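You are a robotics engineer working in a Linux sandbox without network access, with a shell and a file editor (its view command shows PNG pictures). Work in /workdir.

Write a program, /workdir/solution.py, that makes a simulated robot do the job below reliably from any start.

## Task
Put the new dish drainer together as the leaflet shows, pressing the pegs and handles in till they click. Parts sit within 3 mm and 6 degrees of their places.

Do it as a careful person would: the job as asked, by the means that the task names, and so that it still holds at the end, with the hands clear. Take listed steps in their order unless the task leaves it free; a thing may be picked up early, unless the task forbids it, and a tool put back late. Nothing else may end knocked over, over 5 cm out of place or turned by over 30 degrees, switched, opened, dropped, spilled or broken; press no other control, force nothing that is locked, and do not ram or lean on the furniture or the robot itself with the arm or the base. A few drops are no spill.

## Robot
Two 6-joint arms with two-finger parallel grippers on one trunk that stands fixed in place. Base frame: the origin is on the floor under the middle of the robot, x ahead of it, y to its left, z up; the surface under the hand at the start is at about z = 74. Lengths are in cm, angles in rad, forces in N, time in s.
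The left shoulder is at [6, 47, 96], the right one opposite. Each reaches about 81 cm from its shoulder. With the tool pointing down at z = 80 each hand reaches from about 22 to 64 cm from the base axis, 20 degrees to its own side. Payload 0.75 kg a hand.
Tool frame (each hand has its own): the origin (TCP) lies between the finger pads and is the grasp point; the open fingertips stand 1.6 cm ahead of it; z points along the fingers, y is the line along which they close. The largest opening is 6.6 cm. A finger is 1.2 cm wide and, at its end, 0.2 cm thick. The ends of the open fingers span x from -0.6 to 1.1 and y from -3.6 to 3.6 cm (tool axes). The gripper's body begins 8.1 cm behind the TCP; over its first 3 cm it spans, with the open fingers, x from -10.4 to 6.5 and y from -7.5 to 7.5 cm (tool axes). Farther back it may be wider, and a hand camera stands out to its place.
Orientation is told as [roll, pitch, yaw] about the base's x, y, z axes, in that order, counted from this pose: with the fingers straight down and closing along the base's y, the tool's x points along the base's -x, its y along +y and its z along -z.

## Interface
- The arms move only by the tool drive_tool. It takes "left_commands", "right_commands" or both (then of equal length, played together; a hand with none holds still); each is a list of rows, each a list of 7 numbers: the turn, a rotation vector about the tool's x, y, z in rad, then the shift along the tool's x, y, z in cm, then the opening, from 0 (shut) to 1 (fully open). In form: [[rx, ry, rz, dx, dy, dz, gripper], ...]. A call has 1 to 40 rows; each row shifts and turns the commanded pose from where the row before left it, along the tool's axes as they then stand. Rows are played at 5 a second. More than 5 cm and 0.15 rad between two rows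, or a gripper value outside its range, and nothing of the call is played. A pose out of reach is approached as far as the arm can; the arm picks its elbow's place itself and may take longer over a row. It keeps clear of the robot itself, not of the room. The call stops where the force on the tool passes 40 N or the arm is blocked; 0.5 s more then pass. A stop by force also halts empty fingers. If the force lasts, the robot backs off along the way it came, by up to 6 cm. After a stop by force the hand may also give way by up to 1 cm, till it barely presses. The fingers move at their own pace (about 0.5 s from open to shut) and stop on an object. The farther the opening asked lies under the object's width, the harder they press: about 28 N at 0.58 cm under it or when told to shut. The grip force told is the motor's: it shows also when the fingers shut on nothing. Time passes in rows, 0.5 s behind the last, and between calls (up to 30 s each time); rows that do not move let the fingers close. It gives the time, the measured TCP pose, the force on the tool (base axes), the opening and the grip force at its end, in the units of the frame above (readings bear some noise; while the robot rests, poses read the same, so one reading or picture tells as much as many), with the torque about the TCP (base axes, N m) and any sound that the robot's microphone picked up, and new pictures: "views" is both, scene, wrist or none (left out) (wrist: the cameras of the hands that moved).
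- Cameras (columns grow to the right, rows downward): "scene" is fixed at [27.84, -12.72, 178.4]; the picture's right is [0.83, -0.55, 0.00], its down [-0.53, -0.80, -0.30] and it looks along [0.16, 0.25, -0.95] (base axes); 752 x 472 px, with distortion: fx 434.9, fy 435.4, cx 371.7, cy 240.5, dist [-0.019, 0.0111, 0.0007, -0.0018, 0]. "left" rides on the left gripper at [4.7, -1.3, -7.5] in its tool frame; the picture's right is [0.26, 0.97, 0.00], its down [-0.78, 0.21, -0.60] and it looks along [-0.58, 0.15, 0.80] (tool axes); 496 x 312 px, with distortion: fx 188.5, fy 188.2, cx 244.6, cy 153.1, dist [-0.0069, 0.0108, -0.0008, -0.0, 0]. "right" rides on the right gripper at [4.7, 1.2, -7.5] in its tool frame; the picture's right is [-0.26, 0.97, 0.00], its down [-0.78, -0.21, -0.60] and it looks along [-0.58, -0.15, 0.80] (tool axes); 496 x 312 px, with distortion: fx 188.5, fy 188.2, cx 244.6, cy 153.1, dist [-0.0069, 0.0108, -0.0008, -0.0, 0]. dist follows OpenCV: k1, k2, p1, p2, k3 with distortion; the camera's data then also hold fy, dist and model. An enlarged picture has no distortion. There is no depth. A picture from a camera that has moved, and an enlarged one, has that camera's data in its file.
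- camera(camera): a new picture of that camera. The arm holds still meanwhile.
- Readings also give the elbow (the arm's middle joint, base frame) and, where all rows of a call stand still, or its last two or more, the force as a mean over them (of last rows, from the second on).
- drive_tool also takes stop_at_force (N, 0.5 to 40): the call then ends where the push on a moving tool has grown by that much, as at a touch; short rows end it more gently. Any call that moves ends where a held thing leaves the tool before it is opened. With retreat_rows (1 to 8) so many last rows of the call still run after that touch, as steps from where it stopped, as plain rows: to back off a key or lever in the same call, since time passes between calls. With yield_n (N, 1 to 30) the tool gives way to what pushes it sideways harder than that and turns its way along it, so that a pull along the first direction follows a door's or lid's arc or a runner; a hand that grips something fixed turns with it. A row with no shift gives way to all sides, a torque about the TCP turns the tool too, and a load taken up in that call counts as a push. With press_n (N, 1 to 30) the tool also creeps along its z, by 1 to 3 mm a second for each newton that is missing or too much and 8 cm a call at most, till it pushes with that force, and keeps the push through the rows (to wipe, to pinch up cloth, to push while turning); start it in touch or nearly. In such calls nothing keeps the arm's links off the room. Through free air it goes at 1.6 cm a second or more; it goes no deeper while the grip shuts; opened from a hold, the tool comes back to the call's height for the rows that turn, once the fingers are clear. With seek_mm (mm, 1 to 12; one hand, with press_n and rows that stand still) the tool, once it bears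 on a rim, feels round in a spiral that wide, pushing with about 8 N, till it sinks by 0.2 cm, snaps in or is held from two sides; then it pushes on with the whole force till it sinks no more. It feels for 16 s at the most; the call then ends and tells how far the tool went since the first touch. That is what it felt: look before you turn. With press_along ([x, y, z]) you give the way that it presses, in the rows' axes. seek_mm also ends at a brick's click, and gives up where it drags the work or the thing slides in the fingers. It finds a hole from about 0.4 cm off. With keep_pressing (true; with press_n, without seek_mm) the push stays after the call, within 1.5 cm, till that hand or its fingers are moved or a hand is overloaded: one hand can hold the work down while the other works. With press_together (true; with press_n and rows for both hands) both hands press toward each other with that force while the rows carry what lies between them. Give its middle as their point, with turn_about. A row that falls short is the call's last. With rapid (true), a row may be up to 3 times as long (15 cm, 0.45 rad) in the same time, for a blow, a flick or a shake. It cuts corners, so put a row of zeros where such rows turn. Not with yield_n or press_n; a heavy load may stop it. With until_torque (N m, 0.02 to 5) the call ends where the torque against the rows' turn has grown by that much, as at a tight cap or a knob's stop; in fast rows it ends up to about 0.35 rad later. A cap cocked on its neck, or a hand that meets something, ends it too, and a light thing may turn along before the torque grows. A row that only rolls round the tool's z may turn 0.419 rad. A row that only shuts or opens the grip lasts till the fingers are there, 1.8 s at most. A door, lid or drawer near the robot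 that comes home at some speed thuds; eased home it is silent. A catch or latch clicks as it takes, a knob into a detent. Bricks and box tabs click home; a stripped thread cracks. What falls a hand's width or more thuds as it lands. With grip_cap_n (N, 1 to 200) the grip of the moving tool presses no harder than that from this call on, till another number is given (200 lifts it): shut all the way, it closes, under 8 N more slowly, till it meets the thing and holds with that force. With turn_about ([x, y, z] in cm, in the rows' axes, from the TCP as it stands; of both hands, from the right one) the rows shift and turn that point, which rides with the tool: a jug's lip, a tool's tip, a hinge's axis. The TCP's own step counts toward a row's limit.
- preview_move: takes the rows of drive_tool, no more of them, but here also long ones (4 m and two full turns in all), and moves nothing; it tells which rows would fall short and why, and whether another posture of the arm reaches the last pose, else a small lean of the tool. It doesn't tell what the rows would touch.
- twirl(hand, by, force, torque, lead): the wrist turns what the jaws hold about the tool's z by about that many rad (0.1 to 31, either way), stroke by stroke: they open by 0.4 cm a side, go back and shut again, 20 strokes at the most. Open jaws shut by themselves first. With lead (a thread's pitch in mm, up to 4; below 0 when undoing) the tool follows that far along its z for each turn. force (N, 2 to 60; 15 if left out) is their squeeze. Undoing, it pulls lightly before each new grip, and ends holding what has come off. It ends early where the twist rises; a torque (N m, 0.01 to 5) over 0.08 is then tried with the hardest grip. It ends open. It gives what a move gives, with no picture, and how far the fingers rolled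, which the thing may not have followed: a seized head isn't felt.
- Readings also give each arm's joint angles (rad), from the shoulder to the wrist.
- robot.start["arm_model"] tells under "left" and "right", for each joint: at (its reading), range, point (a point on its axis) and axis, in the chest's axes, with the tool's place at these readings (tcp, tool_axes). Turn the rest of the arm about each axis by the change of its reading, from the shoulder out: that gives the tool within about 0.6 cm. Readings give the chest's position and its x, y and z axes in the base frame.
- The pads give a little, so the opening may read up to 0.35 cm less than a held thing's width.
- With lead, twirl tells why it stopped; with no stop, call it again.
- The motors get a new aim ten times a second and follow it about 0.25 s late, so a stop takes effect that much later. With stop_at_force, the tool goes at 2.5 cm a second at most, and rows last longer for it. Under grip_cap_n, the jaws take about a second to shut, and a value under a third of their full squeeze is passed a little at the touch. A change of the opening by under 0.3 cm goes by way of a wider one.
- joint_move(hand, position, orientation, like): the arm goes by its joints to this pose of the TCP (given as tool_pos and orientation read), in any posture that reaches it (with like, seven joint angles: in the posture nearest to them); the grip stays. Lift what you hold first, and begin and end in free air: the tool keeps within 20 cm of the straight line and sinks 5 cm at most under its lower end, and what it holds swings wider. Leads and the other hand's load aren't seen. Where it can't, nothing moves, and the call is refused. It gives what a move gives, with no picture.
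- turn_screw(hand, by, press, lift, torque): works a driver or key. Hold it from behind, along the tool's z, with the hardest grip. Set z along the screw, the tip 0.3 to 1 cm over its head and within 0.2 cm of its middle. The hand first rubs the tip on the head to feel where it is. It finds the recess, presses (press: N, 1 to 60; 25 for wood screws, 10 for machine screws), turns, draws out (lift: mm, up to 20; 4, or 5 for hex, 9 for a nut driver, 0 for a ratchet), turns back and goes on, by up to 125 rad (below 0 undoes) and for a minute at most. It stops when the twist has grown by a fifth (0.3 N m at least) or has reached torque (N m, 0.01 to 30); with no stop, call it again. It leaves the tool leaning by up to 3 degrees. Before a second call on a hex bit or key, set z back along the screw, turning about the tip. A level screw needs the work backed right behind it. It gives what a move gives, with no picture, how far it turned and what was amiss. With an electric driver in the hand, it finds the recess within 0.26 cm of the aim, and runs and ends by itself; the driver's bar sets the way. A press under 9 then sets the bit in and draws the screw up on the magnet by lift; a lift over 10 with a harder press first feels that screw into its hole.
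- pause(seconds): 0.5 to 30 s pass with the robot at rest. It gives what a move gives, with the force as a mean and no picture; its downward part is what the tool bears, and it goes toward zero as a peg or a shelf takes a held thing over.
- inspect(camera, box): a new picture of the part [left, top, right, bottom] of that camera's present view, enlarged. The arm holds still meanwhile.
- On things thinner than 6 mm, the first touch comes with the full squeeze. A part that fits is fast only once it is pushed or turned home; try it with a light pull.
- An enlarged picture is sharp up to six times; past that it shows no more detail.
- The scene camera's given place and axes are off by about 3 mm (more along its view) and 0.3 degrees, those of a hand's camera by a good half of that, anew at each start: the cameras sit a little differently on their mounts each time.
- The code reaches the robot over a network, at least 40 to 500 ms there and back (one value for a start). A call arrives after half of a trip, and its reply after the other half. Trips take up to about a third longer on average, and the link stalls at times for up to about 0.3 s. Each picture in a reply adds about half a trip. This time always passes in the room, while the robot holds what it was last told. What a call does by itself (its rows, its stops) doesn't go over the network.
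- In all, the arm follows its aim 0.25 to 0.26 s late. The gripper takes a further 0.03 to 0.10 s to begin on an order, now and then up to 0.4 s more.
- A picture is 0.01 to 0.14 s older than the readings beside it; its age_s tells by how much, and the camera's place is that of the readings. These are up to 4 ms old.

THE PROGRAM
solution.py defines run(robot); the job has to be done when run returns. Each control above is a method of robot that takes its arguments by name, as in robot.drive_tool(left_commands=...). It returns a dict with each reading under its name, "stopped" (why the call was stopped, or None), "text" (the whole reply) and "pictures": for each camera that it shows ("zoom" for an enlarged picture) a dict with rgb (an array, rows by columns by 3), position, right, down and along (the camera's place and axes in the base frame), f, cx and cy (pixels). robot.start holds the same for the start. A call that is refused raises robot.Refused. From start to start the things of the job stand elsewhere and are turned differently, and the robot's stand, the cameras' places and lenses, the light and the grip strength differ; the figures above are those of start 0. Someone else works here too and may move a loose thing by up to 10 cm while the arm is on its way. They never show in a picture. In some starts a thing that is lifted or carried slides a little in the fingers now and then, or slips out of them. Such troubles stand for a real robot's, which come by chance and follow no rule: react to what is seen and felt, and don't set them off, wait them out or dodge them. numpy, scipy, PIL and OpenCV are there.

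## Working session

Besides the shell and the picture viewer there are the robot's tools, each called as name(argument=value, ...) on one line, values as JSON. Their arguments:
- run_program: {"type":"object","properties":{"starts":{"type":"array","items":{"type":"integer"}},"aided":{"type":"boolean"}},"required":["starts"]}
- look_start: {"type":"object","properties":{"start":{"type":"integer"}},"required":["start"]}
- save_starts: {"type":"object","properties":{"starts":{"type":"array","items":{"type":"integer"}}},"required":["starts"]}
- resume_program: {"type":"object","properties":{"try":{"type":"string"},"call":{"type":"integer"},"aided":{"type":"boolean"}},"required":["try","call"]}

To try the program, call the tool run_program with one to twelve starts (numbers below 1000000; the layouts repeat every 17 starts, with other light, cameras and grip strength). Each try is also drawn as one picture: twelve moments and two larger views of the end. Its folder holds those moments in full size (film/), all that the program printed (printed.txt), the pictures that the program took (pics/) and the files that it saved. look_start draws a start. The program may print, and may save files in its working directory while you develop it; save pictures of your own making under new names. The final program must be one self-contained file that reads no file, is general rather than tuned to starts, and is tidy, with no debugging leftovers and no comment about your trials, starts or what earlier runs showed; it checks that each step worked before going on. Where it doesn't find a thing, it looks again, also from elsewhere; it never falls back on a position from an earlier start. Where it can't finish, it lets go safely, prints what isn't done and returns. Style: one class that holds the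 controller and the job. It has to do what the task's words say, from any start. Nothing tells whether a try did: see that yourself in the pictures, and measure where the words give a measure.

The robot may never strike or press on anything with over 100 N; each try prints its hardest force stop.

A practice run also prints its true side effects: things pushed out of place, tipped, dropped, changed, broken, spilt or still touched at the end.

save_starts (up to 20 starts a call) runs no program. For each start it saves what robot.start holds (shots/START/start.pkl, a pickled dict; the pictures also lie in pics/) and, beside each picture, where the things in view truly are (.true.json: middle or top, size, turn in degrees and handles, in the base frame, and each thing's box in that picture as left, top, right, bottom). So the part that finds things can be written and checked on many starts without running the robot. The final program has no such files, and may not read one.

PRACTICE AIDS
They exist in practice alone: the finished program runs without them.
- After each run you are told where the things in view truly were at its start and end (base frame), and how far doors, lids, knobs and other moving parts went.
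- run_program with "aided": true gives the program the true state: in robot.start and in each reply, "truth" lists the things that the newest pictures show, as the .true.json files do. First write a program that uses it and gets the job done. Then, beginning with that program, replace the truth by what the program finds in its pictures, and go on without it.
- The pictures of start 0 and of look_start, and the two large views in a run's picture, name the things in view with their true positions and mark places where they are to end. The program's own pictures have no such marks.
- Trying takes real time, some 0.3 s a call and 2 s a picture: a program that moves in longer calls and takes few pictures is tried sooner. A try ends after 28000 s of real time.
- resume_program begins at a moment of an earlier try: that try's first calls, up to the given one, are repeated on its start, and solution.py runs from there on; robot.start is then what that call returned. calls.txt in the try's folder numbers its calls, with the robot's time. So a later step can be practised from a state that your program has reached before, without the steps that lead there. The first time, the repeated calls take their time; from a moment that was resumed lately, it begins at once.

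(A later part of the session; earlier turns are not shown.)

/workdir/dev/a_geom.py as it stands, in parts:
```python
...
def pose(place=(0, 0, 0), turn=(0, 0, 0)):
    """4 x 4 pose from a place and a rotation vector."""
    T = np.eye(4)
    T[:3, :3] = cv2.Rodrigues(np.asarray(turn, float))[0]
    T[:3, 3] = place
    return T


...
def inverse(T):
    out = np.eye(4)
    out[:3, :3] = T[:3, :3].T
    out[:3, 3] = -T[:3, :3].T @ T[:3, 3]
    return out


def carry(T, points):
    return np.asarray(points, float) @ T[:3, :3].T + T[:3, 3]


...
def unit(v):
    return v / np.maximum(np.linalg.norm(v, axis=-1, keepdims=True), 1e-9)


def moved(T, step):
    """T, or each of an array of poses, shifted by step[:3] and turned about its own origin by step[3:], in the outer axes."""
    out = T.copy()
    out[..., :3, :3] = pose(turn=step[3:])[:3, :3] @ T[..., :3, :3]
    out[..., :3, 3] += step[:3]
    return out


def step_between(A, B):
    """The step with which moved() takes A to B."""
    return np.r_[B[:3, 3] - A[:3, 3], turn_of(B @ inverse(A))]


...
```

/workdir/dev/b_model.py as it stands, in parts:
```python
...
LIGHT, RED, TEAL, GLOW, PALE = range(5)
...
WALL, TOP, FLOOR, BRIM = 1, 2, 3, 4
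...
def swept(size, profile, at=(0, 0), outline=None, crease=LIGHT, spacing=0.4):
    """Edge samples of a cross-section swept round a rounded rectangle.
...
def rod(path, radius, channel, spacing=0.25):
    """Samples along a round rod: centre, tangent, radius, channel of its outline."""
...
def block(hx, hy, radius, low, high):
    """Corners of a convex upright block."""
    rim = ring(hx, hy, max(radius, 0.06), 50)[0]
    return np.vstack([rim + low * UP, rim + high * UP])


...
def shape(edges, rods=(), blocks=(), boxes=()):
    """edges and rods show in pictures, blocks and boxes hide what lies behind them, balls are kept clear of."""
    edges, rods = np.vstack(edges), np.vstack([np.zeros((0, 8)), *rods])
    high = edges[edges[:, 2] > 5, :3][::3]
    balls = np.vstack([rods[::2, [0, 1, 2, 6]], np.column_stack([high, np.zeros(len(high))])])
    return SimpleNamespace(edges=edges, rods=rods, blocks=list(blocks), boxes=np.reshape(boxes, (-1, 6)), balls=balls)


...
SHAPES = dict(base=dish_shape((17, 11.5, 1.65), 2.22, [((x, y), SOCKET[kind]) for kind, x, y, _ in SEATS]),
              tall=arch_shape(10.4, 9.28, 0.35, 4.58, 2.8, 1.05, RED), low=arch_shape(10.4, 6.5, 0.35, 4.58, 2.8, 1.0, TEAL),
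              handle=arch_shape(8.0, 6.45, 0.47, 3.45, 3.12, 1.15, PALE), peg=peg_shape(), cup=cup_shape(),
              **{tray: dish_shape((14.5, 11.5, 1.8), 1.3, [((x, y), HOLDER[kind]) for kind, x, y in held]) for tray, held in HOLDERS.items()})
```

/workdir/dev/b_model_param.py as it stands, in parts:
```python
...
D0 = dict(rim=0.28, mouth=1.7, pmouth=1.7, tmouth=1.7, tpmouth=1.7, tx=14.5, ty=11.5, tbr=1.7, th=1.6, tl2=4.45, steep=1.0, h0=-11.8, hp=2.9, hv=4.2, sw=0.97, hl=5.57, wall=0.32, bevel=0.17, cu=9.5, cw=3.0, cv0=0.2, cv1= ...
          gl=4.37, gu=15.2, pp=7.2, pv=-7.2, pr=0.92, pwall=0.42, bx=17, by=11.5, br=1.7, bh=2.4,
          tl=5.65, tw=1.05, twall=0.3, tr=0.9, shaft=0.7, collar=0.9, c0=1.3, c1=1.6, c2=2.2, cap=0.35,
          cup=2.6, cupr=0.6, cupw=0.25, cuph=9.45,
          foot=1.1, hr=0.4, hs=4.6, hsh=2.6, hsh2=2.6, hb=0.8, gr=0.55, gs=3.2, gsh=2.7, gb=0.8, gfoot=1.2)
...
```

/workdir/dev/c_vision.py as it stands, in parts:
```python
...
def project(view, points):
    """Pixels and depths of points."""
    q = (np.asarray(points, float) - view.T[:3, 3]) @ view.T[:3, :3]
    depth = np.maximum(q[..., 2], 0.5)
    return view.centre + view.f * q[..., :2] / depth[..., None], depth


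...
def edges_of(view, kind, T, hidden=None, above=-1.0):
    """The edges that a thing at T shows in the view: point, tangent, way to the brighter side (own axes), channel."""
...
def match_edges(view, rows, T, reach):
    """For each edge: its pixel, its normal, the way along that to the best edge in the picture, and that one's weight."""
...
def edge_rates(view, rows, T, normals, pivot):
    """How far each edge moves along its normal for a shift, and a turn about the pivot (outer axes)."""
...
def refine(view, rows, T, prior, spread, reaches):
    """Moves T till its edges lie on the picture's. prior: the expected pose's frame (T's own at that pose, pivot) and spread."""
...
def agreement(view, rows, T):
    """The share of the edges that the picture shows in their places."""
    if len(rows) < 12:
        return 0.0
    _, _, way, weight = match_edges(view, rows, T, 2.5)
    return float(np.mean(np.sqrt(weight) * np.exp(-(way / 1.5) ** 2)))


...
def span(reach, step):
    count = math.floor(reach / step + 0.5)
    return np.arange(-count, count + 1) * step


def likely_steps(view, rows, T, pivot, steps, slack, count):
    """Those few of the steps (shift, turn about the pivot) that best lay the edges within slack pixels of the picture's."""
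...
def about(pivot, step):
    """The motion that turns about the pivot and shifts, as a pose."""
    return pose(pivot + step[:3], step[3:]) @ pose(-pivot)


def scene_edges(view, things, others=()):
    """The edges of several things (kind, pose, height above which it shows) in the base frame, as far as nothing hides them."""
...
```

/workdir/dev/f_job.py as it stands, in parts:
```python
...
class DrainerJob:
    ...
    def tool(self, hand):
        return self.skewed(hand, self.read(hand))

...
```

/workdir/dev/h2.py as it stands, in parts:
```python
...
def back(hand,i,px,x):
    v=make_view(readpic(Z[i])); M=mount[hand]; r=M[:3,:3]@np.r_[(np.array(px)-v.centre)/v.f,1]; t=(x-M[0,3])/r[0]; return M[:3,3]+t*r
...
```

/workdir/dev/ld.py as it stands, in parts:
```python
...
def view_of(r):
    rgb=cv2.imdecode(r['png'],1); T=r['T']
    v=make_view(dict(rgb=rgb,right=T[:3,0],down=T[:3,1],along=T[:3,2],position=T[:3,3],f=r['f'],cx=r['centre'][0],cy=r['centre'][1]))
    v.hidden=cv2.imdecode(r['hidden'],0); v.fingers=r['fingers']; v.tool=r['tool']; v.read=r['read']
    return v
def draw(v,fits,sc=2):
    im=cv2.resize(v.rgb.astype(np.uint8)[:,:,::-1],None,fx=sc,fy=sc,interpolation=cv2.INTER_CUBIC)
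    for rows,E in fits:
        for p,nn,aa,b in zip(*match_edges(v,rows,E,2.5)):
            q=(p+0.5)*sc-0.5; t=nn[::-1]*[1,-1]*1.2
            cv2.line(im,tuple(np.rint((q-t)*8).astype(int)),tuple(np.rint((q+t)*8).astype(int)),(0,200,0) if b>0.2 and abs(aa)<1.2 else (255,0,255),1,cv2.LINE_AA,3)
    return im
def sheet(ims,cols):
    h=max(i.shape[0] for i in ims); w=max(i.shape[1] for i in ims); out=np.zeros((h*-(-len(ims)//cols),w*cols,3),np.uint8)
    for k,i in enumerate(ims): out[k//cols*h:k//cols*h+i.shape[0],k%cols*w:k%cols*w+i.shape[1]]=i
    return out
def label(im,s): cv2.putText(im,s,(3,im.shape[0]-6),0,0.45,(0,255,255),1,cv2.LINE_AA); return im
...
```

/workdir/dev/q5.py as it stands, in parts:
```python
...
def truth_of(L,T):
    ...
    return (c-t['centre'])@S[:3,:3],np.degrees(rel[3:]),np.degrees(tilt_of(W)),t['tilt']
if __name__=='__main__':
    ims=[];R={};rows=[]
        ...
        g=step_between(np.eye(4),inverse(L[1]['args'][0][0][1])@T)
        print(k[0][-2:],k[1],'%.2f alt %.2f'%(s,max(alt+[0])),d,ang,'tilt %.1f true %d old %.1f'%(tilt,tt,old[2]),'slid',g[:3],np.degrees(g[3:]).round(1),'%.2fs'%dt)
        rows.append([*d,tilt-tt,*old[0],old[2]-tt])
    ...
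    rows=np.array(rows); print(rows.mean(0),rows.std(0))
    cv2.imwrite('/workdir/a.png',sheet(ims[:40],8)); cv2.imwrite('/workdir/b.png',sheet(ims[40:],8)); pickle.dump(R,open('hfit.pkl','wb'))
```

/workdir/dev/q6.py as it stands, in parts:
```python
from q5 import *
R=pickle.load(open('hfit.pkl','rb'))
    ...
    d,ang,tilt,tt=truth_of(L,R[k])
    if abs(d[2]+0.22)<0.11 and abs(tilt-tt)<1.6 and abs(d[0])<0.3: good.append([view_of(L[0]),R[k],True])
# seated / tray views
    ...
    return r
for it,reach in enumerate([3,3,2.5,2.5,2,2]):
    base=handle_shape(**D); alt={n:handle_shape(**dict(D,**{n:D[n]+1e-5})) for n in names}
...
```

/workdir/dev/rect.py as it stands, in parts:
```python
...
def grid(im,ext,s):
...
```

View /workdir/a.png

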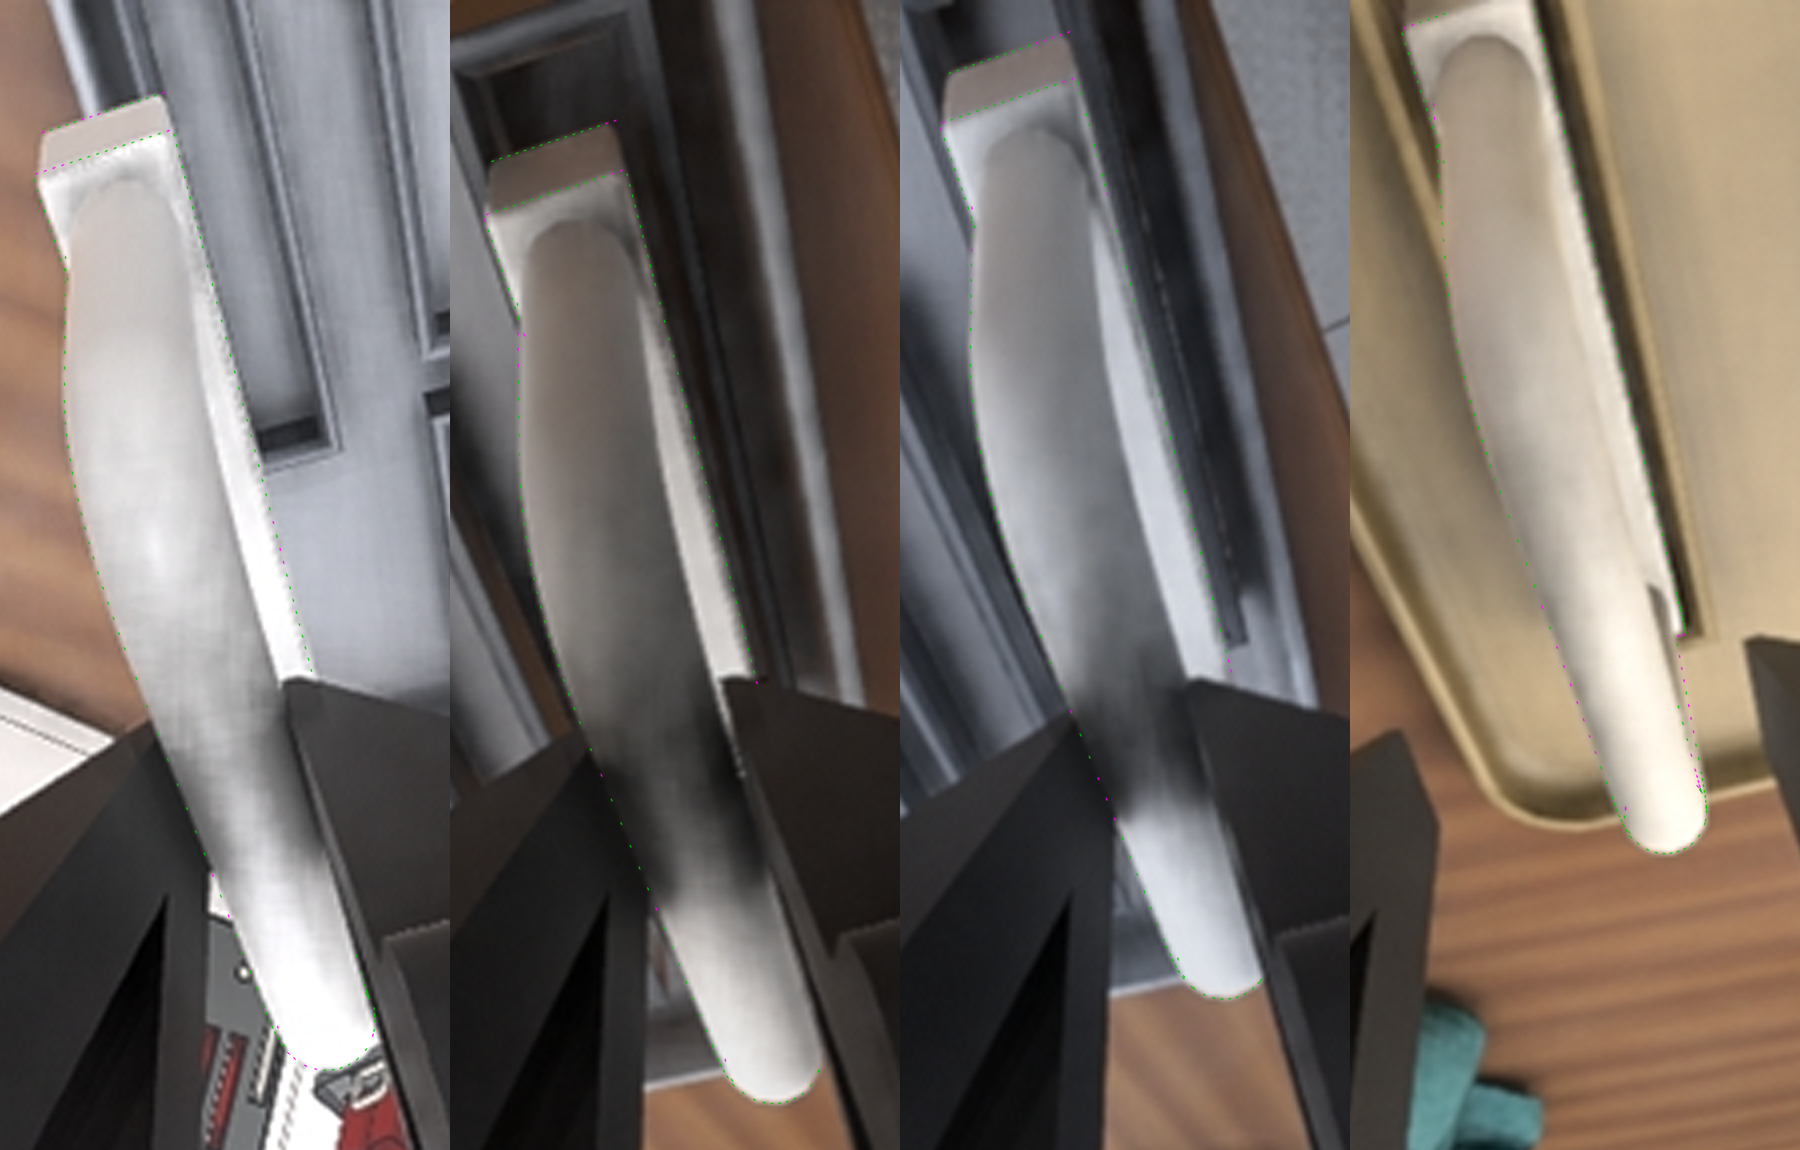

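```bash
cd /workdir/dev; cat > q7.py <<'EOF'
from ld import *
import ld, time, sys
from q5 import truth_of, H, P
OPT=set(sys.argv[1:])
WARM=5
_mv=ld.make_view
def mv(p):
    v=_mv(p); r,g,b=cv2.split(v.rgb)
    v.channels+= [2*np.log(r+30)-np.log(b+30)*(1.0 if 'w1' in OPT else 1.2), 2*np.log(b+60)-np.log(r+60)]
    return v
ld.make_view=mv
def handle_shape(length=8.0,height=6.4,radius=0.5,spread=3.46,shoulder=3.18,bend=1.12,half=0.62,top=1.42):
    start, corner = np.array([spread, 0, top]), np.array([shoulder, 0, height - radius])
    a, b = corner + bend * unit(start - corner), corner - [bend, 0, 0]
    hf = [start] + [(1 - s) ** 2 * a + 2 * s * (1 - s) * corner + s * s * b for s in np.linspace(0, 1, 19)]
    path = hf + [p * [-1, 1, 1] for p in hf[::-1]]
    size = (length / 2, half, 0)
    bar = swept(size, [(0.4, 0, WALL), (0, 0, WALL), (0, top, TOP), (0.4, top, TOP)], outline=5 if 'warm' in OPT else GLOW if 'glow' in OPT else LIGHT, crease=6 if 'blue' in OPT else LIGHT, spacing=0.08)
    ends=np.abs(bar[:,0])>length/2-0.9
    bar=bar[ends|(np.arange(len(bar))%2==0)]
    if 'nolong' in OPT:
        m=np.abs(bar[:,0])<length/2-0.01; bar[m,18]=TOP; bar[m,19]=TOP
    e=[bar]
    if 'arc' in OPT: e+=[swept((radius,)*3,[(-0.1,top,TOP),(0,top,WALL),(0,2,WALL)],(x,0),spacing=0.08,crease=6 if 'blue' in OPT else LIGHT) for x in (-spread,spread)]
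    S=shape(e, [rod(path, radius, PALE)], [block(*size, 0, top)])
    if 'over' in OPT: S.blocks=[block(0.01,0.01,0,0,0.01)]
    return S
SHAPES['handle']=handle_shape()
def fit(v,T):
    frame=v.tool@pose((0.25,0,0.7))
    slides=grid(span(0.6,0.15),[0],span(1.05,0.21),span(0.06,0.03),span(0.22,0.027),[0])
    slides=(slides.reshape(-1,3)@frame[:3,:3].T).reshape(-1,6)
    spread=[0.5,0.15,0.6,0.08,0.15,0.02]
    still=np.eye(4); rows=scene_edges(v,[('handle',T,-1)])
    tries=[still]+[about(frame[:3,3],s) for s in likely_steps(v,rows,still,frame[:3,3],slides,3,4)]
    out=[]
    for E in tries:
        E=refine(v,rows,E,(still,frame),spread,(10,7,5,3) if 'far' in OPT else (6,4,3,2))
        r=edges_of(v,'handle',E@T); T2=refine(v,r,E@T,(T,frame),spread,(3,2,2))
        out.append((agreement(v,r,T2) if 'own' in OPT else agreement(v,rows,E),T2,r))
    return sorted(out,key=lambda o:-o[0])
if __name__=='__main__':
    ims=[];rows=[];last=None
    for k,L in H.items():
        r=L[0]; v=view_of(r); G=inverse(v.tool)@L[1]['args'][0][0][1]
        if last is None or np.abs(G-lastG).max()>1e-6: last=G
        lastG=G
        o=fit(v,v.tool@last); s,T,rw=o[0]; g=step_between(np.eye(4),inverse(v.tool@last)@T); last=inverse(v.tool)@T
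        alt=[x[0] for x in o if np.linalg.norm(carry(x[1],(4,0,0))-carry(T,(4,0,0)))>0.3 or np.linalg.norm(carry(x[1],(-4,0,0))-carry(T,(-4,0,0)))>0.4]
        d,ang,tilt,tt=truth_of(L,T); bad=abs(d[2]+0.2)>0.2 or abs(tilt-tt)>2.4 or abs(d[0])>0.33
        if bad or 'v' in OPT: print(k[0][-2:],k[1],'%.2f alt %.2f'%(s,max(alt+[0])),d,ang,'tilt %.1f true %d'%(tilt,tt),'slid',g[:3],np.degrees(g[3:]).round(1),'BAD'*int(bad))
        rows.append([*d,tilt-tt,s,s-max(alt+[s-0.3]),bad])
        im=draw(v,[(rw,T)],2); x=int(project(v,carry(T,(0,0,1)))[0][0]*2)
        ims.append(label(im[:260,x-150:x+80].copy(),'%s %d'%(k[0][-2:],k[1])))
    rows=np.array(rows); print(OPT,'mean',rows.mean(0),'std',rows.std(0),'bad',rows[:,-1].sum(),'margin 10%',np.percentile(rows[:,5],10).round(3))
    if 'v' in OPT: cv2.imwrite('/workdir/a.png',sheet(ims[:40],8)); cv2.imwrite('/workdir/b.png',sheet(ims[40:],8))
EOF
(python q7.py; python q7.py arc;  python q7.py arc over;  python q7.py arc over nolong) > o1.txt & (python q7.py arc over warm blue;  python q7.py arc over glow; python q7.py arc over far; python q7.py arc over own ) > o2.txt; wait; grep -h mean o1.txt o2.txt
```

```text
set() mean [ 0.01  0.01 -0.23  0.35  0.76  0.18  0.15] std [0.15 0.05 0.13 1.76 0.08 0.12 0.36] bad 11.0 margin 10% 0.016
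{'arc'} mean [ 0.01  0.01 -0.25  0.54  0.66  0.17  0.14] std [0.14 0.05 0.1  1.83 0.07 0.12 0.34] bad 10.0 margin 10% 0.031
{'over', 'arc'} mean [ 0.01  0.01 -0.25  0.34  0.69  0.21  0.1 ] std [0.14 0.04 0.1  1.49 0.05 0.12 0.29] bad 7.0 margin 10% 0.025
{'nolong', 'over', 'arc'} mean [ 0.02  0.01 -0.25  0.21  0.7   0.2   0.1 ] std [0.14 0.04 0.1  1.55 0.04 0.12 0.29] bad 7.0 margin 10% 0.026
{'over', 'blue', 'arc', 'warm'} mean [ 0.02  0.02 -0.24  0.32  0.7   0.25  0.05] std [0.13 0.04 0.09 1.44 0.05 0.1  0.23] bad 4.0 margin 10% 0.045
{'over', 'glow', 'arc'} mean [ 0.02  0.02 -0.24  0.35  0.69  0.22  0.08] std [0.13 0.04 0.1  1.42 0.05 0.11 0.27] bad 6.0 margin 10% 0.053
{'arc', 'far', 'over'} mean [ 0.01  0.02 -0.25  0.48  0.69  0.21  0.12] std [0.13 0.04 0.1  1.63 0.05 0.12 0.33] bad 9.0 margin 10% 0.031
{'own', 'over', 'arc'} mean [ 0.01  0.01 -0.25  0.38  0.69  0.21  0.08] std [0.14 0.04 0.1  1.51 0.06 0.12 0.27] bad 6.0 margin 10% 0.039
```

```bash
cd /workdir/dev; python q7.py arc over warm blue nolong > o1.txt & python q7.py arc over warm blue nolong own v > o2.txt; wait; cat o1.txt; grep -h "BAD\|mean" o2.txt
```

```text
37 100 0.70 alt 0.68 [-0.11  0.06  0.1 ] [-0.45  0.17 -0.26] tilt 0.5 true 1 slid [-0.07  0.01  0.38] [-0.1 -0.1 -0.2] BAD
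40 23 0.70 alt 0.68 [-0.35  0.04 -0.13] [-0.35 -0.81 -1.27] tilt 0.9 true 2 slid [-0.02  0.06  0.01] [ 0.6 -0.  -0.1] BAD
40 129 0.66 alt 0.00 [-0.26  0.01 -0.16] [ 2.21 -8.97  1.5 ] tilt 11.5 true 9 slid [-0.05  0.02  0.11] [ 0.1 -0.1 -0. ] BAD
40 132 0.66 alt 0.00 [-0.22  0.01  0.29] [  2.37 -12.08   1.16] tilt 21.6 true 11 slid [ 0.19 -0.01  0.66] [ 0.1 -3.8 -0.6] BAD
48 128 0.67 alt 0.67 [-0.16  0.03 -0.45] [-0.26  2.22  0.02] tilt 2.2 true 1 slid [-0.36  0.02 -0.15] [-0.1  2.5  0.4] BAD
{'arc', 'nolong', 'blue', 'warm', 'over'} mean [ 0.02  0.01 -0.24  0.24  0.71  0.24  0.07] std [0.13 0.04 0.09 1.43 0.05 0.11 0.25] bad 5.0 margin 10% 0.035
37 100 0.71 alt 0.69 [-0.11  0.06  0.1 ] [-0.45  0.16 -0.25] tilt 0.5 true 1 slid [-0.07  0.01  0.38] [-0.1 -0.1 -0.2] BAD
40 129 0.66 alt 0.00 [-0.26  0.01 -0.16] [ 2.21 -8.97  1.5 ] tilt 11.5 true 9 slid [-0.05  0.02  0.11] [ 0.1 -0.1 -0. ] BAD
40 132 0.51 alt 0.00 [-0.22  0.01  0.29] [  2.37 -12.08   1.16] tilt 21.6 true 11 slid [ 0.19 -0.01  0.66] [ 0.1 -3.8 -0.6] BAD
48 128 0.67 alt 0.67 [-0.16  0.03 -0.45] [-0.25  2.24  0.02] tilt 2.3 true 1 slid [-0.36  0.02 -0.15] [-0.1  2.5  0.4] BAD
50 23 0.73 alt 0.71 [ 0.35 -0.13 -0.49] [ 0.13 -2.9   0.03] tilt 2.9 true 0 slid [ 0.46 -0.02 -0.04] [ 0.  -3.1  0.1] BAD
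50 84 0.72 alt 0.64 [ 0.22  0.01 -0.45] [-0.81  0.02 -0.32] tilt 0.8 true 3 slid [ 0.4  -0.07 -0.15] [-0.4 -2.3  0.4] BAD
{'arc', 'nolong', 'over', 'warm', 'own', 'v', 'blue'} mean [ 0.02  0.01 -0.25  0.24  0.72  0.24  0.08] std [0.13 0.04 0.1  1.49 0.05 0.1  0.27] bad 6.0 margin 10% 0.046
```

View /workdir/b.png

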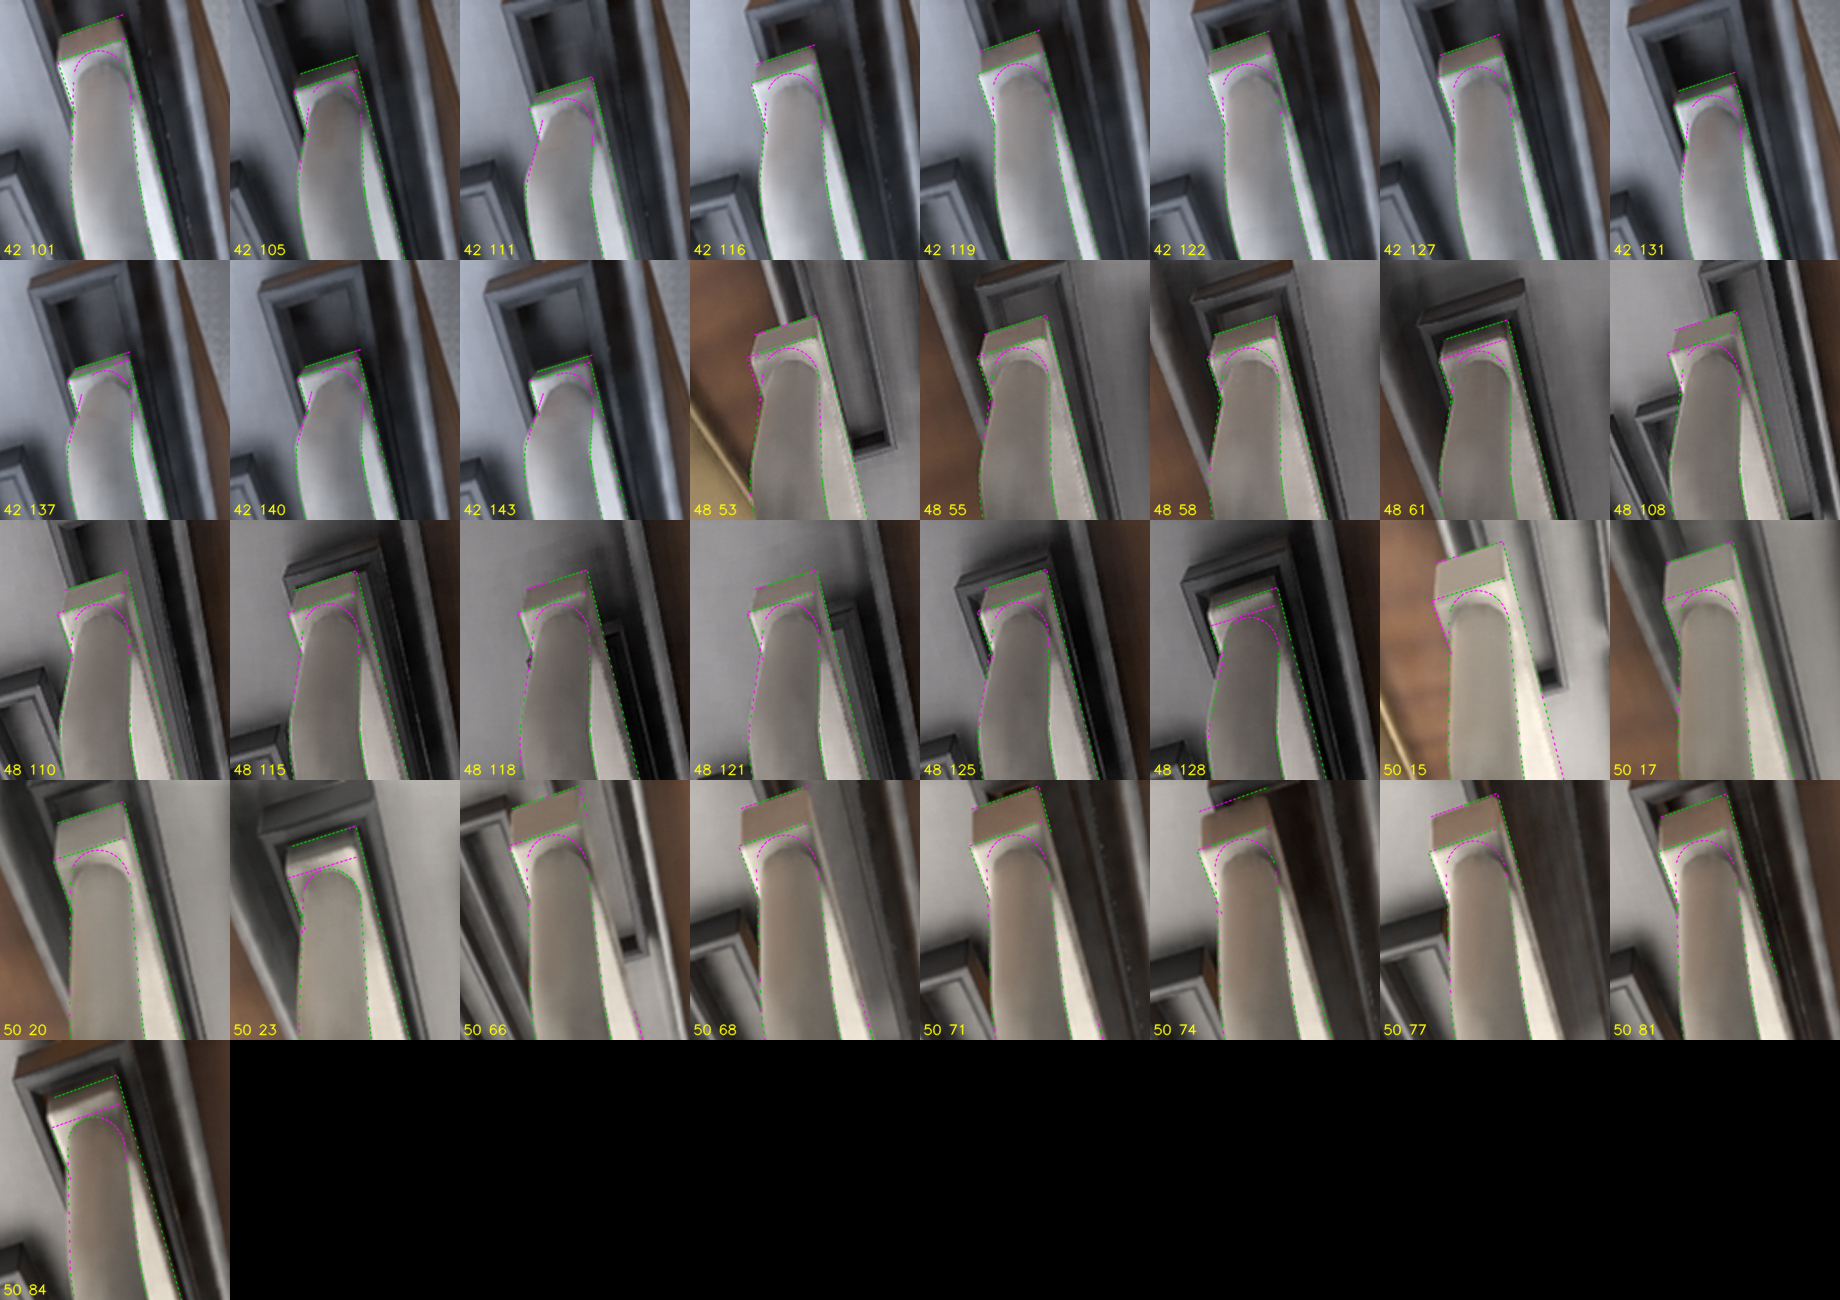

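```bash
cd /workdir/dev; sed -e 's/^from q5 import \*/import sys; sys.argv[1:]="arc over warm blue nolong".split()\nfrom q7 import */' -e 's/^D=dict.*/D=dict(length=8.0,height=6.4,radius=0.5,spread=3.3,shoulder=3.2,bend=1.12,half=0.62,top=1.42)/' -e 's/\[3,3,2.5,2.5,2,2\]/[3,3,2.5,2.5,2,2,2,2]/' q6.py > q8.py; sed -i 's/and abs(d\[0\])<0.3:/and abs(d[0])<0.3 and R[k][2,3]>75.5:/' q8.py; python q8.py
```

```text
48 30
0 0.6498414158384994 0.6997029108014803 {'length': 8.0, 'height': 6.387, 'radius': 0.499, 'spread': 3.298, 'shoulder': 3.22, 'bend': 1.202, 'half': 0.623, 'top': 1.438}
1 0.719381342802462 0.7788470657906619 {'length': 8.0, 'height': 6.384, 'radius': 0.498, 'spread': 3.296, 'shoulder': 3.25, 'bend': 1.257, 'half': 0.628, 'top': 1.434}
2 0.7312092988349709 0.7846456278593561 {'length': 8.0, 'height': 6.384, 'radius': 0.497, 'spread': 3.295, 'shoulder': 3.271, 'bend': 1.294, 'half': 0.631, 'top': 1.428}
3 0.7393466106609862 0.7870754300459539 {'length': 8.0, 'height': 6.384, 'radius': 0.496, 'spread': 3.295, 'shoulder': 3.286, 'bend': 1.32, 'half': 0.634, 'top': 1.425}
4 0.7449600443521054 0.7871782163007689 {'length': 8.0, 'height': 6.386, 'radius': 0.496, 'spread': 3.294, 'shoulder': 3.293, 'bend': 1.338, 'half': 0.635, 'top': 1.424}
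5 0.7498179935541786 0.786700438492716 {'length': 8.0, 'height': 6.387, 'radius': 0.495, 'spread': 3.294, 'shoulder': 3.299, 'bend': 1.349, 'half': 0.636, 'top': 1.423}
6 0.7556354853426306 0.7869752864448549 {'length': 8.0, 'height': 6.387, 'radius': 0.495, 'spread': 3.294, 'shoulder': 3.302, 'bend': 1.355, 'half': 0.637, 'top': 1.423}
7 0.757765553510055 0.7872776546103119 {'length': 8.0, 'height': 6.387, 'radius': 0.495, 'spread': 3.294, 'shoulder': 3.305, 'bend': 1.36, 'half': 0.638, 'top': 1.423}
```

View /workdir/a.png

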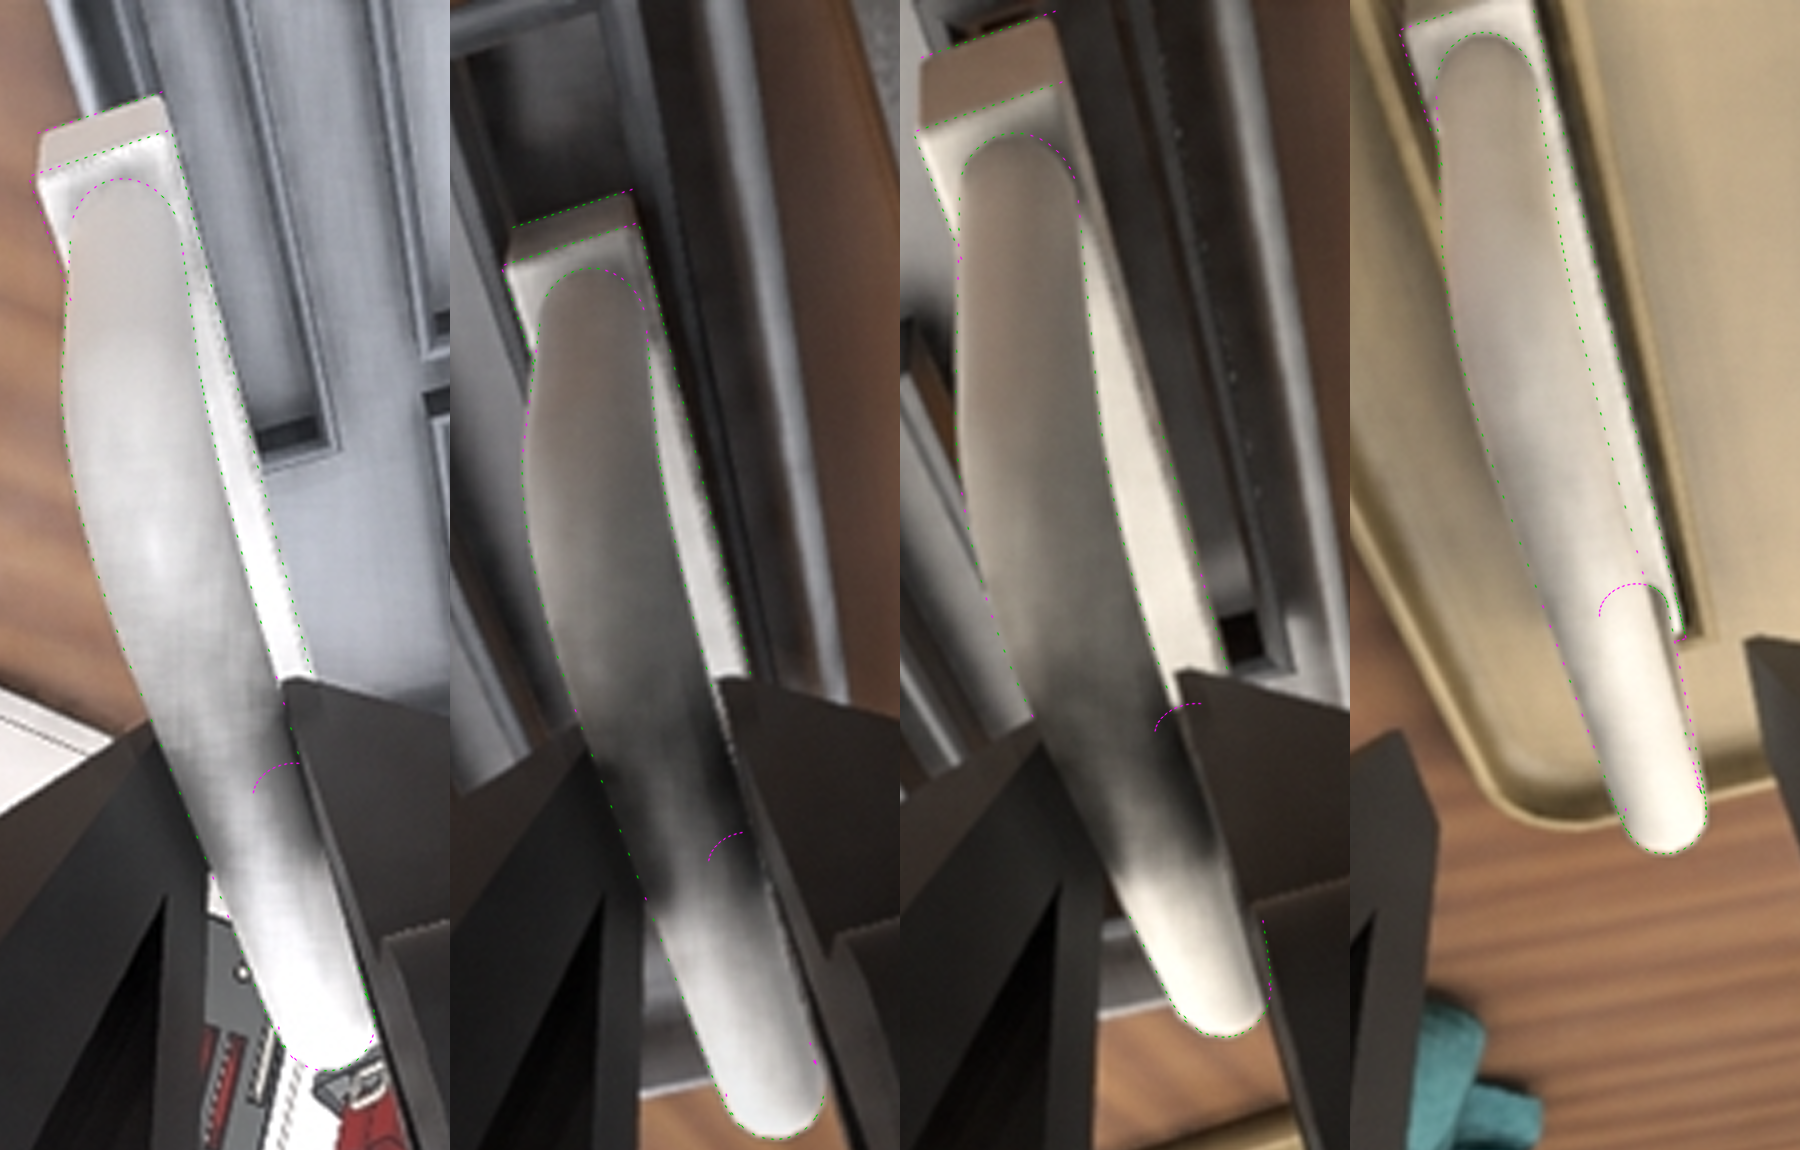

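```bash
cd /workdir/dev; sed -i 's/radius=0.5,spread=3.46,shoulder=3.18,bend=1.12,half=0.62,top=1.42/radius=0.5,spread=3.3,shoulder=3.3,bend=1.36,half=0.63,top=1.42/' q7.py; (python q7.py over; python q7.py over glow;  python q7.py over warm blue;  python q7.py over warm blue arc; python q7.py over warm blue nolong) > o1.txt & (python q7.py over warm;  python q7.py over blue glow; python q7.py over warm blue far; python q7.py warm blue; python q7.py over warm blue own ) > o2.txt; wait; cat o1.txt o2.txt | grep -v "^40 132" | cut -c1-150
```

```text
40 129 0.78 alt 0.00 [-0.27  0.01 -0.14] [ 2.16 -9.05  1.45] tilt 11.5 true 9 slid [-0.05  0.03  0.11] [ 0.2 -0.1 -0.1] BAD
48 125 0.70 alt 0.69 [ 0.09 -0.08 -0.21] [-3.04 -5.42  0.05] tilt 6.2 true 3 slid [ 0.23 -0.21  0.14] [-1.9 -3.3  0.4] BAD
{'over'} mean [ 0.01  0.01 -0.22  0.41  0.77  0.2   0.04] std [0.13 0.04 0.08 1.5  0.07 0.11 0.2 ] bad 3.0 margin 10% 0.031
40 23 0.80 alt 0.00 [-0.36  0.04 -0.11] [-0.57 -1.09 -1.23] tilt 1.2 true 2 slid [-0.02  0.06  0.  ] [ 0.6  0.1 -0. ] BAD
40 129 0.78 alt 0.00 [-0.27  0.01 -0.14] [ 2.16 -9.01  1.45] tilt 11.4 true 9 slid [-0.05  0.02  0.11] [ 0.2 -0.1 -0. ] BAD
{'glow', 'over'} mean [ 0.01  0.01 -0.22  0.29  0.78  0.23  0.04] std [0.13 0.04 0.08 1.33 0.07 0.1  0.2 ] bad 3.0 margin 10% 0.067
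40 23 0.80 alt 0.00 [-0.36  0.04 -0.11] [-0.55 -1.01 -1.21] tilt 1.1 true 2 slid [-0.02  0.06  0.  ] [ 0.6  0.  -0. ] BAD
{'warm', 'blue', 'over'} mean [ 0.01  0.01 -0.22  0.29  0.78  0.24  0.03] std [0.13 0.04 0.08 1.34 0.07 0.09 0.16] bad 2.0 margin 10% 0.066
37 104 0.76 alt 0.71 [-0.12  0.01 -0.23] [-1.15 -4.71  0.24] tilt 4.9 true 1 slid [ 0.18 -0.02 -0.21] [-0.3 -3.5  0.4] BAD
40 23 0.73 alt 0.00 [-0.35  0.04 -0.12] [-0.62 -2.07 -1.09] tilt 2.2 true 2 slid [ 0.05  0.05 -0.02] [ 0.6 -1.   0.1] BAD
{'blue', 'over', 'arc', 'warm'} mean [ 0.01  0.01 -0.22  0.29  0.73  0.26  0.04] std [0.13 0.04 0.08 1.38 0.06 0.08 0.2 ] bad 3.0 margin 10% 0.122
40 23 0.80 alt 0.00 [-0.36  0.04 -0.11] [-0.55 -1.01 -1.21] tilt 1.1 true 2 slid [-0.02  0.06  0.  ] [ 0.6  0.  -0. ] BAD
{'blue', 'over', 'warm', 'nolong'} mean [ 0.01  0.01 -0.22  0.21  0.8   0.25  0.03] std [0.12 0.04 0.08 1.33 0.05 0.09 0.16] bad 2.0 margin 10% 0.113
40 23 0.80 alt 0.00 [-0.36  0.04 -0.1 ] [-0.55 -1.01 -1.21] tilt 1.1 true 2 slid [-0.02  0.06  0.  ] [ 0.6  0.1 -0. ] BAD
{'over', 'warm'} mean [ 0.01  0.01 -0.22  0.31  0.78  0.24  0.03] std [0.13 0.04 0.08 1.35 0.07 0.1  0.16] bad 2.0 margin 10% 0.085
40 23 0.81 alt 0.00 [-0.36  0.04 -0.11] [-0.56 -1.07 -1.23] tilt 1.2 true 2 slid [-0.01  0.06 -0.  ] [ 0.6 -0.  -0. ] BAD
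48 115 0.68 alt 0.67 [ 0.14 -0.04 -0.06] [-1.82 -4.75 -0.03] tilt 5.1 true 2 slid [ 0.27 -0.17  0.13] [-1.6 -3.2 -0. ] BAD
50 84 0.74 alt 0.73 [-0.06  0.07 -0.15] [-0.35  5.44 -0.94] tilt 5.5 true 3 slid [-0.2  -0.08  0.12] [-0.8  3.3 -0.2] BAD
{'blue', 'over', 'glow'} mean [ 0.01  0.01 -0.22  0.38  0.78  0.23  0.05] std [0.13 0.04 0.09 1.39 0.07 0.1  0.23] bad 4.0 margin 10% 0.049
37 61 0.75 alt 0.00 [-0.04  0.   -0.33] [-0.34 -4.32  0.39] tilt 4.3 true 1 slid [ 0.24 -0.   -0.07] [-0.1 -4.1  0.4] BAD
{'blue', 'far', 'warm', 'over'} mean [ 0.01  0.01 -0.22  0.38  0.78  0.27  0.03] std [0.12 0.04 0.08 1.39 0.07 0.08 0.16] bad 2.0 margin 10% 0.146
37 61 0.73 alt 0.72 [-0.05 -0.01 -0.33] [-0.34 -4.63  0.66] tilt 4.6 true 1 slid [ 0.26  0.   -0.07] [ 0.1 -4.6  0.6] BAD
40 23 0.82 alt 0.79 [-0.39  0.05 -0.06] [-0.7   0.07 -1.41] tilt 0.7 true 2 slid [-0.1   0.06  0.05] [ 0.4  1.  -0.2] BAD
48 108 0.65 alt 0.00 [ 0.23 -0.07  0.31] [-0.86  0.8  -0.46] tilt 1.2 true 2 slid [ 0.02 -0.03  0.3 ] [-1.1  1.5  0. ] BAD
48 125 0.69 alt 0.67 [ 0.07 -0.06 -0.24] [-3.45 -5.77  0.06] tilt 6.7 true 3 slid [ 0.17 -0.21  0.08] [-2.4 -2.7  0.6] BAD
48 128 0.70 alt 0.51 [ 0.05  0.06 -0.57] [-0.3   2.7  -0.08] tilt 2.7 true 1 slid [-0.38  0.27 -0.34] [2.1 6.6 0. ] BAD
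{'blue', 'warm'} mean [ 0.01  0.01 -0.21  0.43  0.77  0.23  0.08] std [0.13 0.04 0.11 1.69 0.08 0.1  0.27] bad 6.0 margin 10% 0.06
{'over', 'blue', 'warm', 'own'} mean [ 0.01  0.01 -0.22  0.35  0.78  0.24  0.01] std [0.12 0.04 0.08 1.34 0.09 0.1  0.12] bad 1.0 margin 10% 0.059
```

```bash
cd /workdir/dev; cat > q9.py <<'EOF'
import sys; sys.argv[1:]="arc over warm blue nolong".split()
from q7 import *
good=[];last=None
for k,L in H.items():
    r=L[0]; v=view_of(r); G=inverse(v.tool)@L[1]['args'][0][0][1]
    if last is None or np.abs(G-lastG).max()>1e-6: last=G
    lastG=G
    s,T,rw=fit(v,v.tool@last)[0]; last=inverse(v.tool)@T
    d,ang,tilt,tt=truth_of(L,T)
    if abs(d[2]+0.22)<0.2 and abs(tilt-tt)<2 and T[2,3]>75.3: good.append([v,T,True,carry(T,(0,0,3.23))[2]-d[2]])
for k,L in P.items():
    for r in L:
        th=r['args'][0]
        if not r['fingers'] and len(th)==1 and th[0][0]=='handle' and r['out'][1]>0.5: good.append([view_of(r),r['out'][0]@th[0][1],False,74.4+3.25])
print(len(good),sum(g[2] for g in good))
D=dict(length=8.0,height=6.5,radius=0.5,spread=3.3,shoulder=3.3,bend=1.36,half=0.62,top=1.42)
prior=dict(length=0.01,height=0.03,radius=0.05,spread=0.1,shoulder=0.1,bend=0.2,half=0.03,top=0.1); D0=dict(D)
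names=list(D)
rows_of=lambda v,T,held: edges_of(v,'handle',T,None,-1 if held else 1.15)
for it,reach in enumerate([3,3,2.5,2.5,2,2,2,2,2,2]):
    base=handle_shape(**D); alt={n:handle_shape(**dict(D,**{n:D[n]+1e-5})) for n in names}
    Hs=np.diag([1/prior[n]**2 for n in names]); g=Hs@np.array([D0[n]-D[n] for n in names]); back=[]; ag=[]; dz=[]
    for item in good:
        v,T,h,z=item; SHAPES['handle']=base; rows=rows_of(v,T,h); ag.append(agreement(v,rows,T)); c=carry(T,(0,0,3.25))
        px,nr,way,w=match_edges(v,rows,T,reach); J=edge_rates(v,rows,T,nr,T[:3,3]); A=np.zeros((len(rows),len(names)))
        for cc,n in enumerate(names):
            SHAPES['handle']=alt[n]; r2=rows_of(v,T,h)
            if r2.shape==rows.shape: A[:,cc]=np.clip(((project(v,carry(T,r2[:,:3]))[0]-px)*nr).sum(1)/1e-5,-100,100)
        w=w/(1+(way/(reach/2.5))**2)**2/4
        Pp=np.diag(1/np.array([.3,.3,.06,.05,.05,.05])**2); dz.append(c[2]-z)
        X=np.linalg.solve(J.T*w@J+Pp,np.c_[J.T*w@A,J.T*w@way+Pp@np.r_[0,0,z-c[2],0,0,0]]); Hja=J.T*w@A
        Hs=Hs+A.T*w@A-Hja.T@X[:,:-1]; g=g+A.T*w@way-Hja.T@X[:,-1]; back.append(X)
    dD=np.linalg.solve(Hs,g)
    for n,x in zip(names,dD): D[n]+=x
    for item,X in zip(good,back): item[1]=moved(item[1],X[:,-1]-X[:,:-1]@dD)
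    hm=np.array([i[2] for i in good]); ag=np.array(ag); dz=np.array(dz)
    print(it,ag[hm].mean().round(3),ag[~hm].mean().round(3),dz[hm].mean().round(3),dz[~hm].mean().round(3),{k:round(float(x),3) for k,x in D.items()})
EOF
python q9.py
```

```text
72 54
0 0.679 0.649 -0.207 -0.006 {'length': 7.991, 'height': 6.335, 'radius': 0.494, 'spread': 3.299, 'shoulder': 3.316, 'bend': 1.479, 'half': 0.621, 'top': 1.369}
1 0.731 0.774 -0.018 0.019 {'length': 7.992, 'height': 6.33, 'radius': 0.492, 'spread': 3.3, 'shoulder': 3.338, 'bend': 1.541, 'half': 0.624, 'top': 1.365}
2 0.741 0.778 -0.02 0.027 {'length': 7.993, 'height': 6.336, 'radius': 0.491, 'spread': 3.299, 'shoulder': 3.347, 'bend': 1.584, 'half': 0.625, 'top': 1.366}
3 0.743 0.777 -0.019 0.026 {'length': 7.993, 'height': 6.339, 'radius': 0.49, 'spread': 3.299, 'shoulder': 3.351, 'bend': 1.608, 'half': 0.626, 'top': 1.368}
4 0.745 0.775 -0.019 0.025 {'length': 7.993, 'height': 6.348, 'radius': 0.49, 'spread': 3.299, 'shoulder': 3.35, 'bend': 1.63, 'half': 0.626, 'top': 1.371}
5 0.742 0.772 -0.017 0.02 {'length': 7.993, 'height': 6.352, 'radius': 0.489, 'spread': 3.298, 'shoulder': 3.349, 'bend': 1.641, 'half': 0.626, 'top': 1.374}
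6 0.741 0.77 -0.016 0.018 {'length': 7.993, 'height': 6.354, 'radius': 0.489, 'spread': 3.298, 'shoulder': 3.348, 'bend': 1.646, 'half': 0.626, 'top': 1.377}
7 0.741 0.769 -0.015 0.017 {'length': 7.993, 'height': 6.356, 'radius': 0.489, 'spread': 3.298, 'shoulder': 3.346, 'bend': 1.648, 'half': 0.626, 'top': 1.379}
8 0.741 0.768 -0.015 0.016 {'length': 7.993, 'height': 6.357, 'radius': 0.489, 'spread': 3.299, 'shoulder': 3.345, 'bend': 1.649, 'half': 0.626, 'top': 1.381}
9 0.741 0.767 -0.015 0.016 {'length': 7.993, 'height': 6.357, 'radius': 0.488, 'spread': 3.299, 'shoulder': 3.343, 'bend': 1.649, 'half': 0.626, 'top': 1.382}
```

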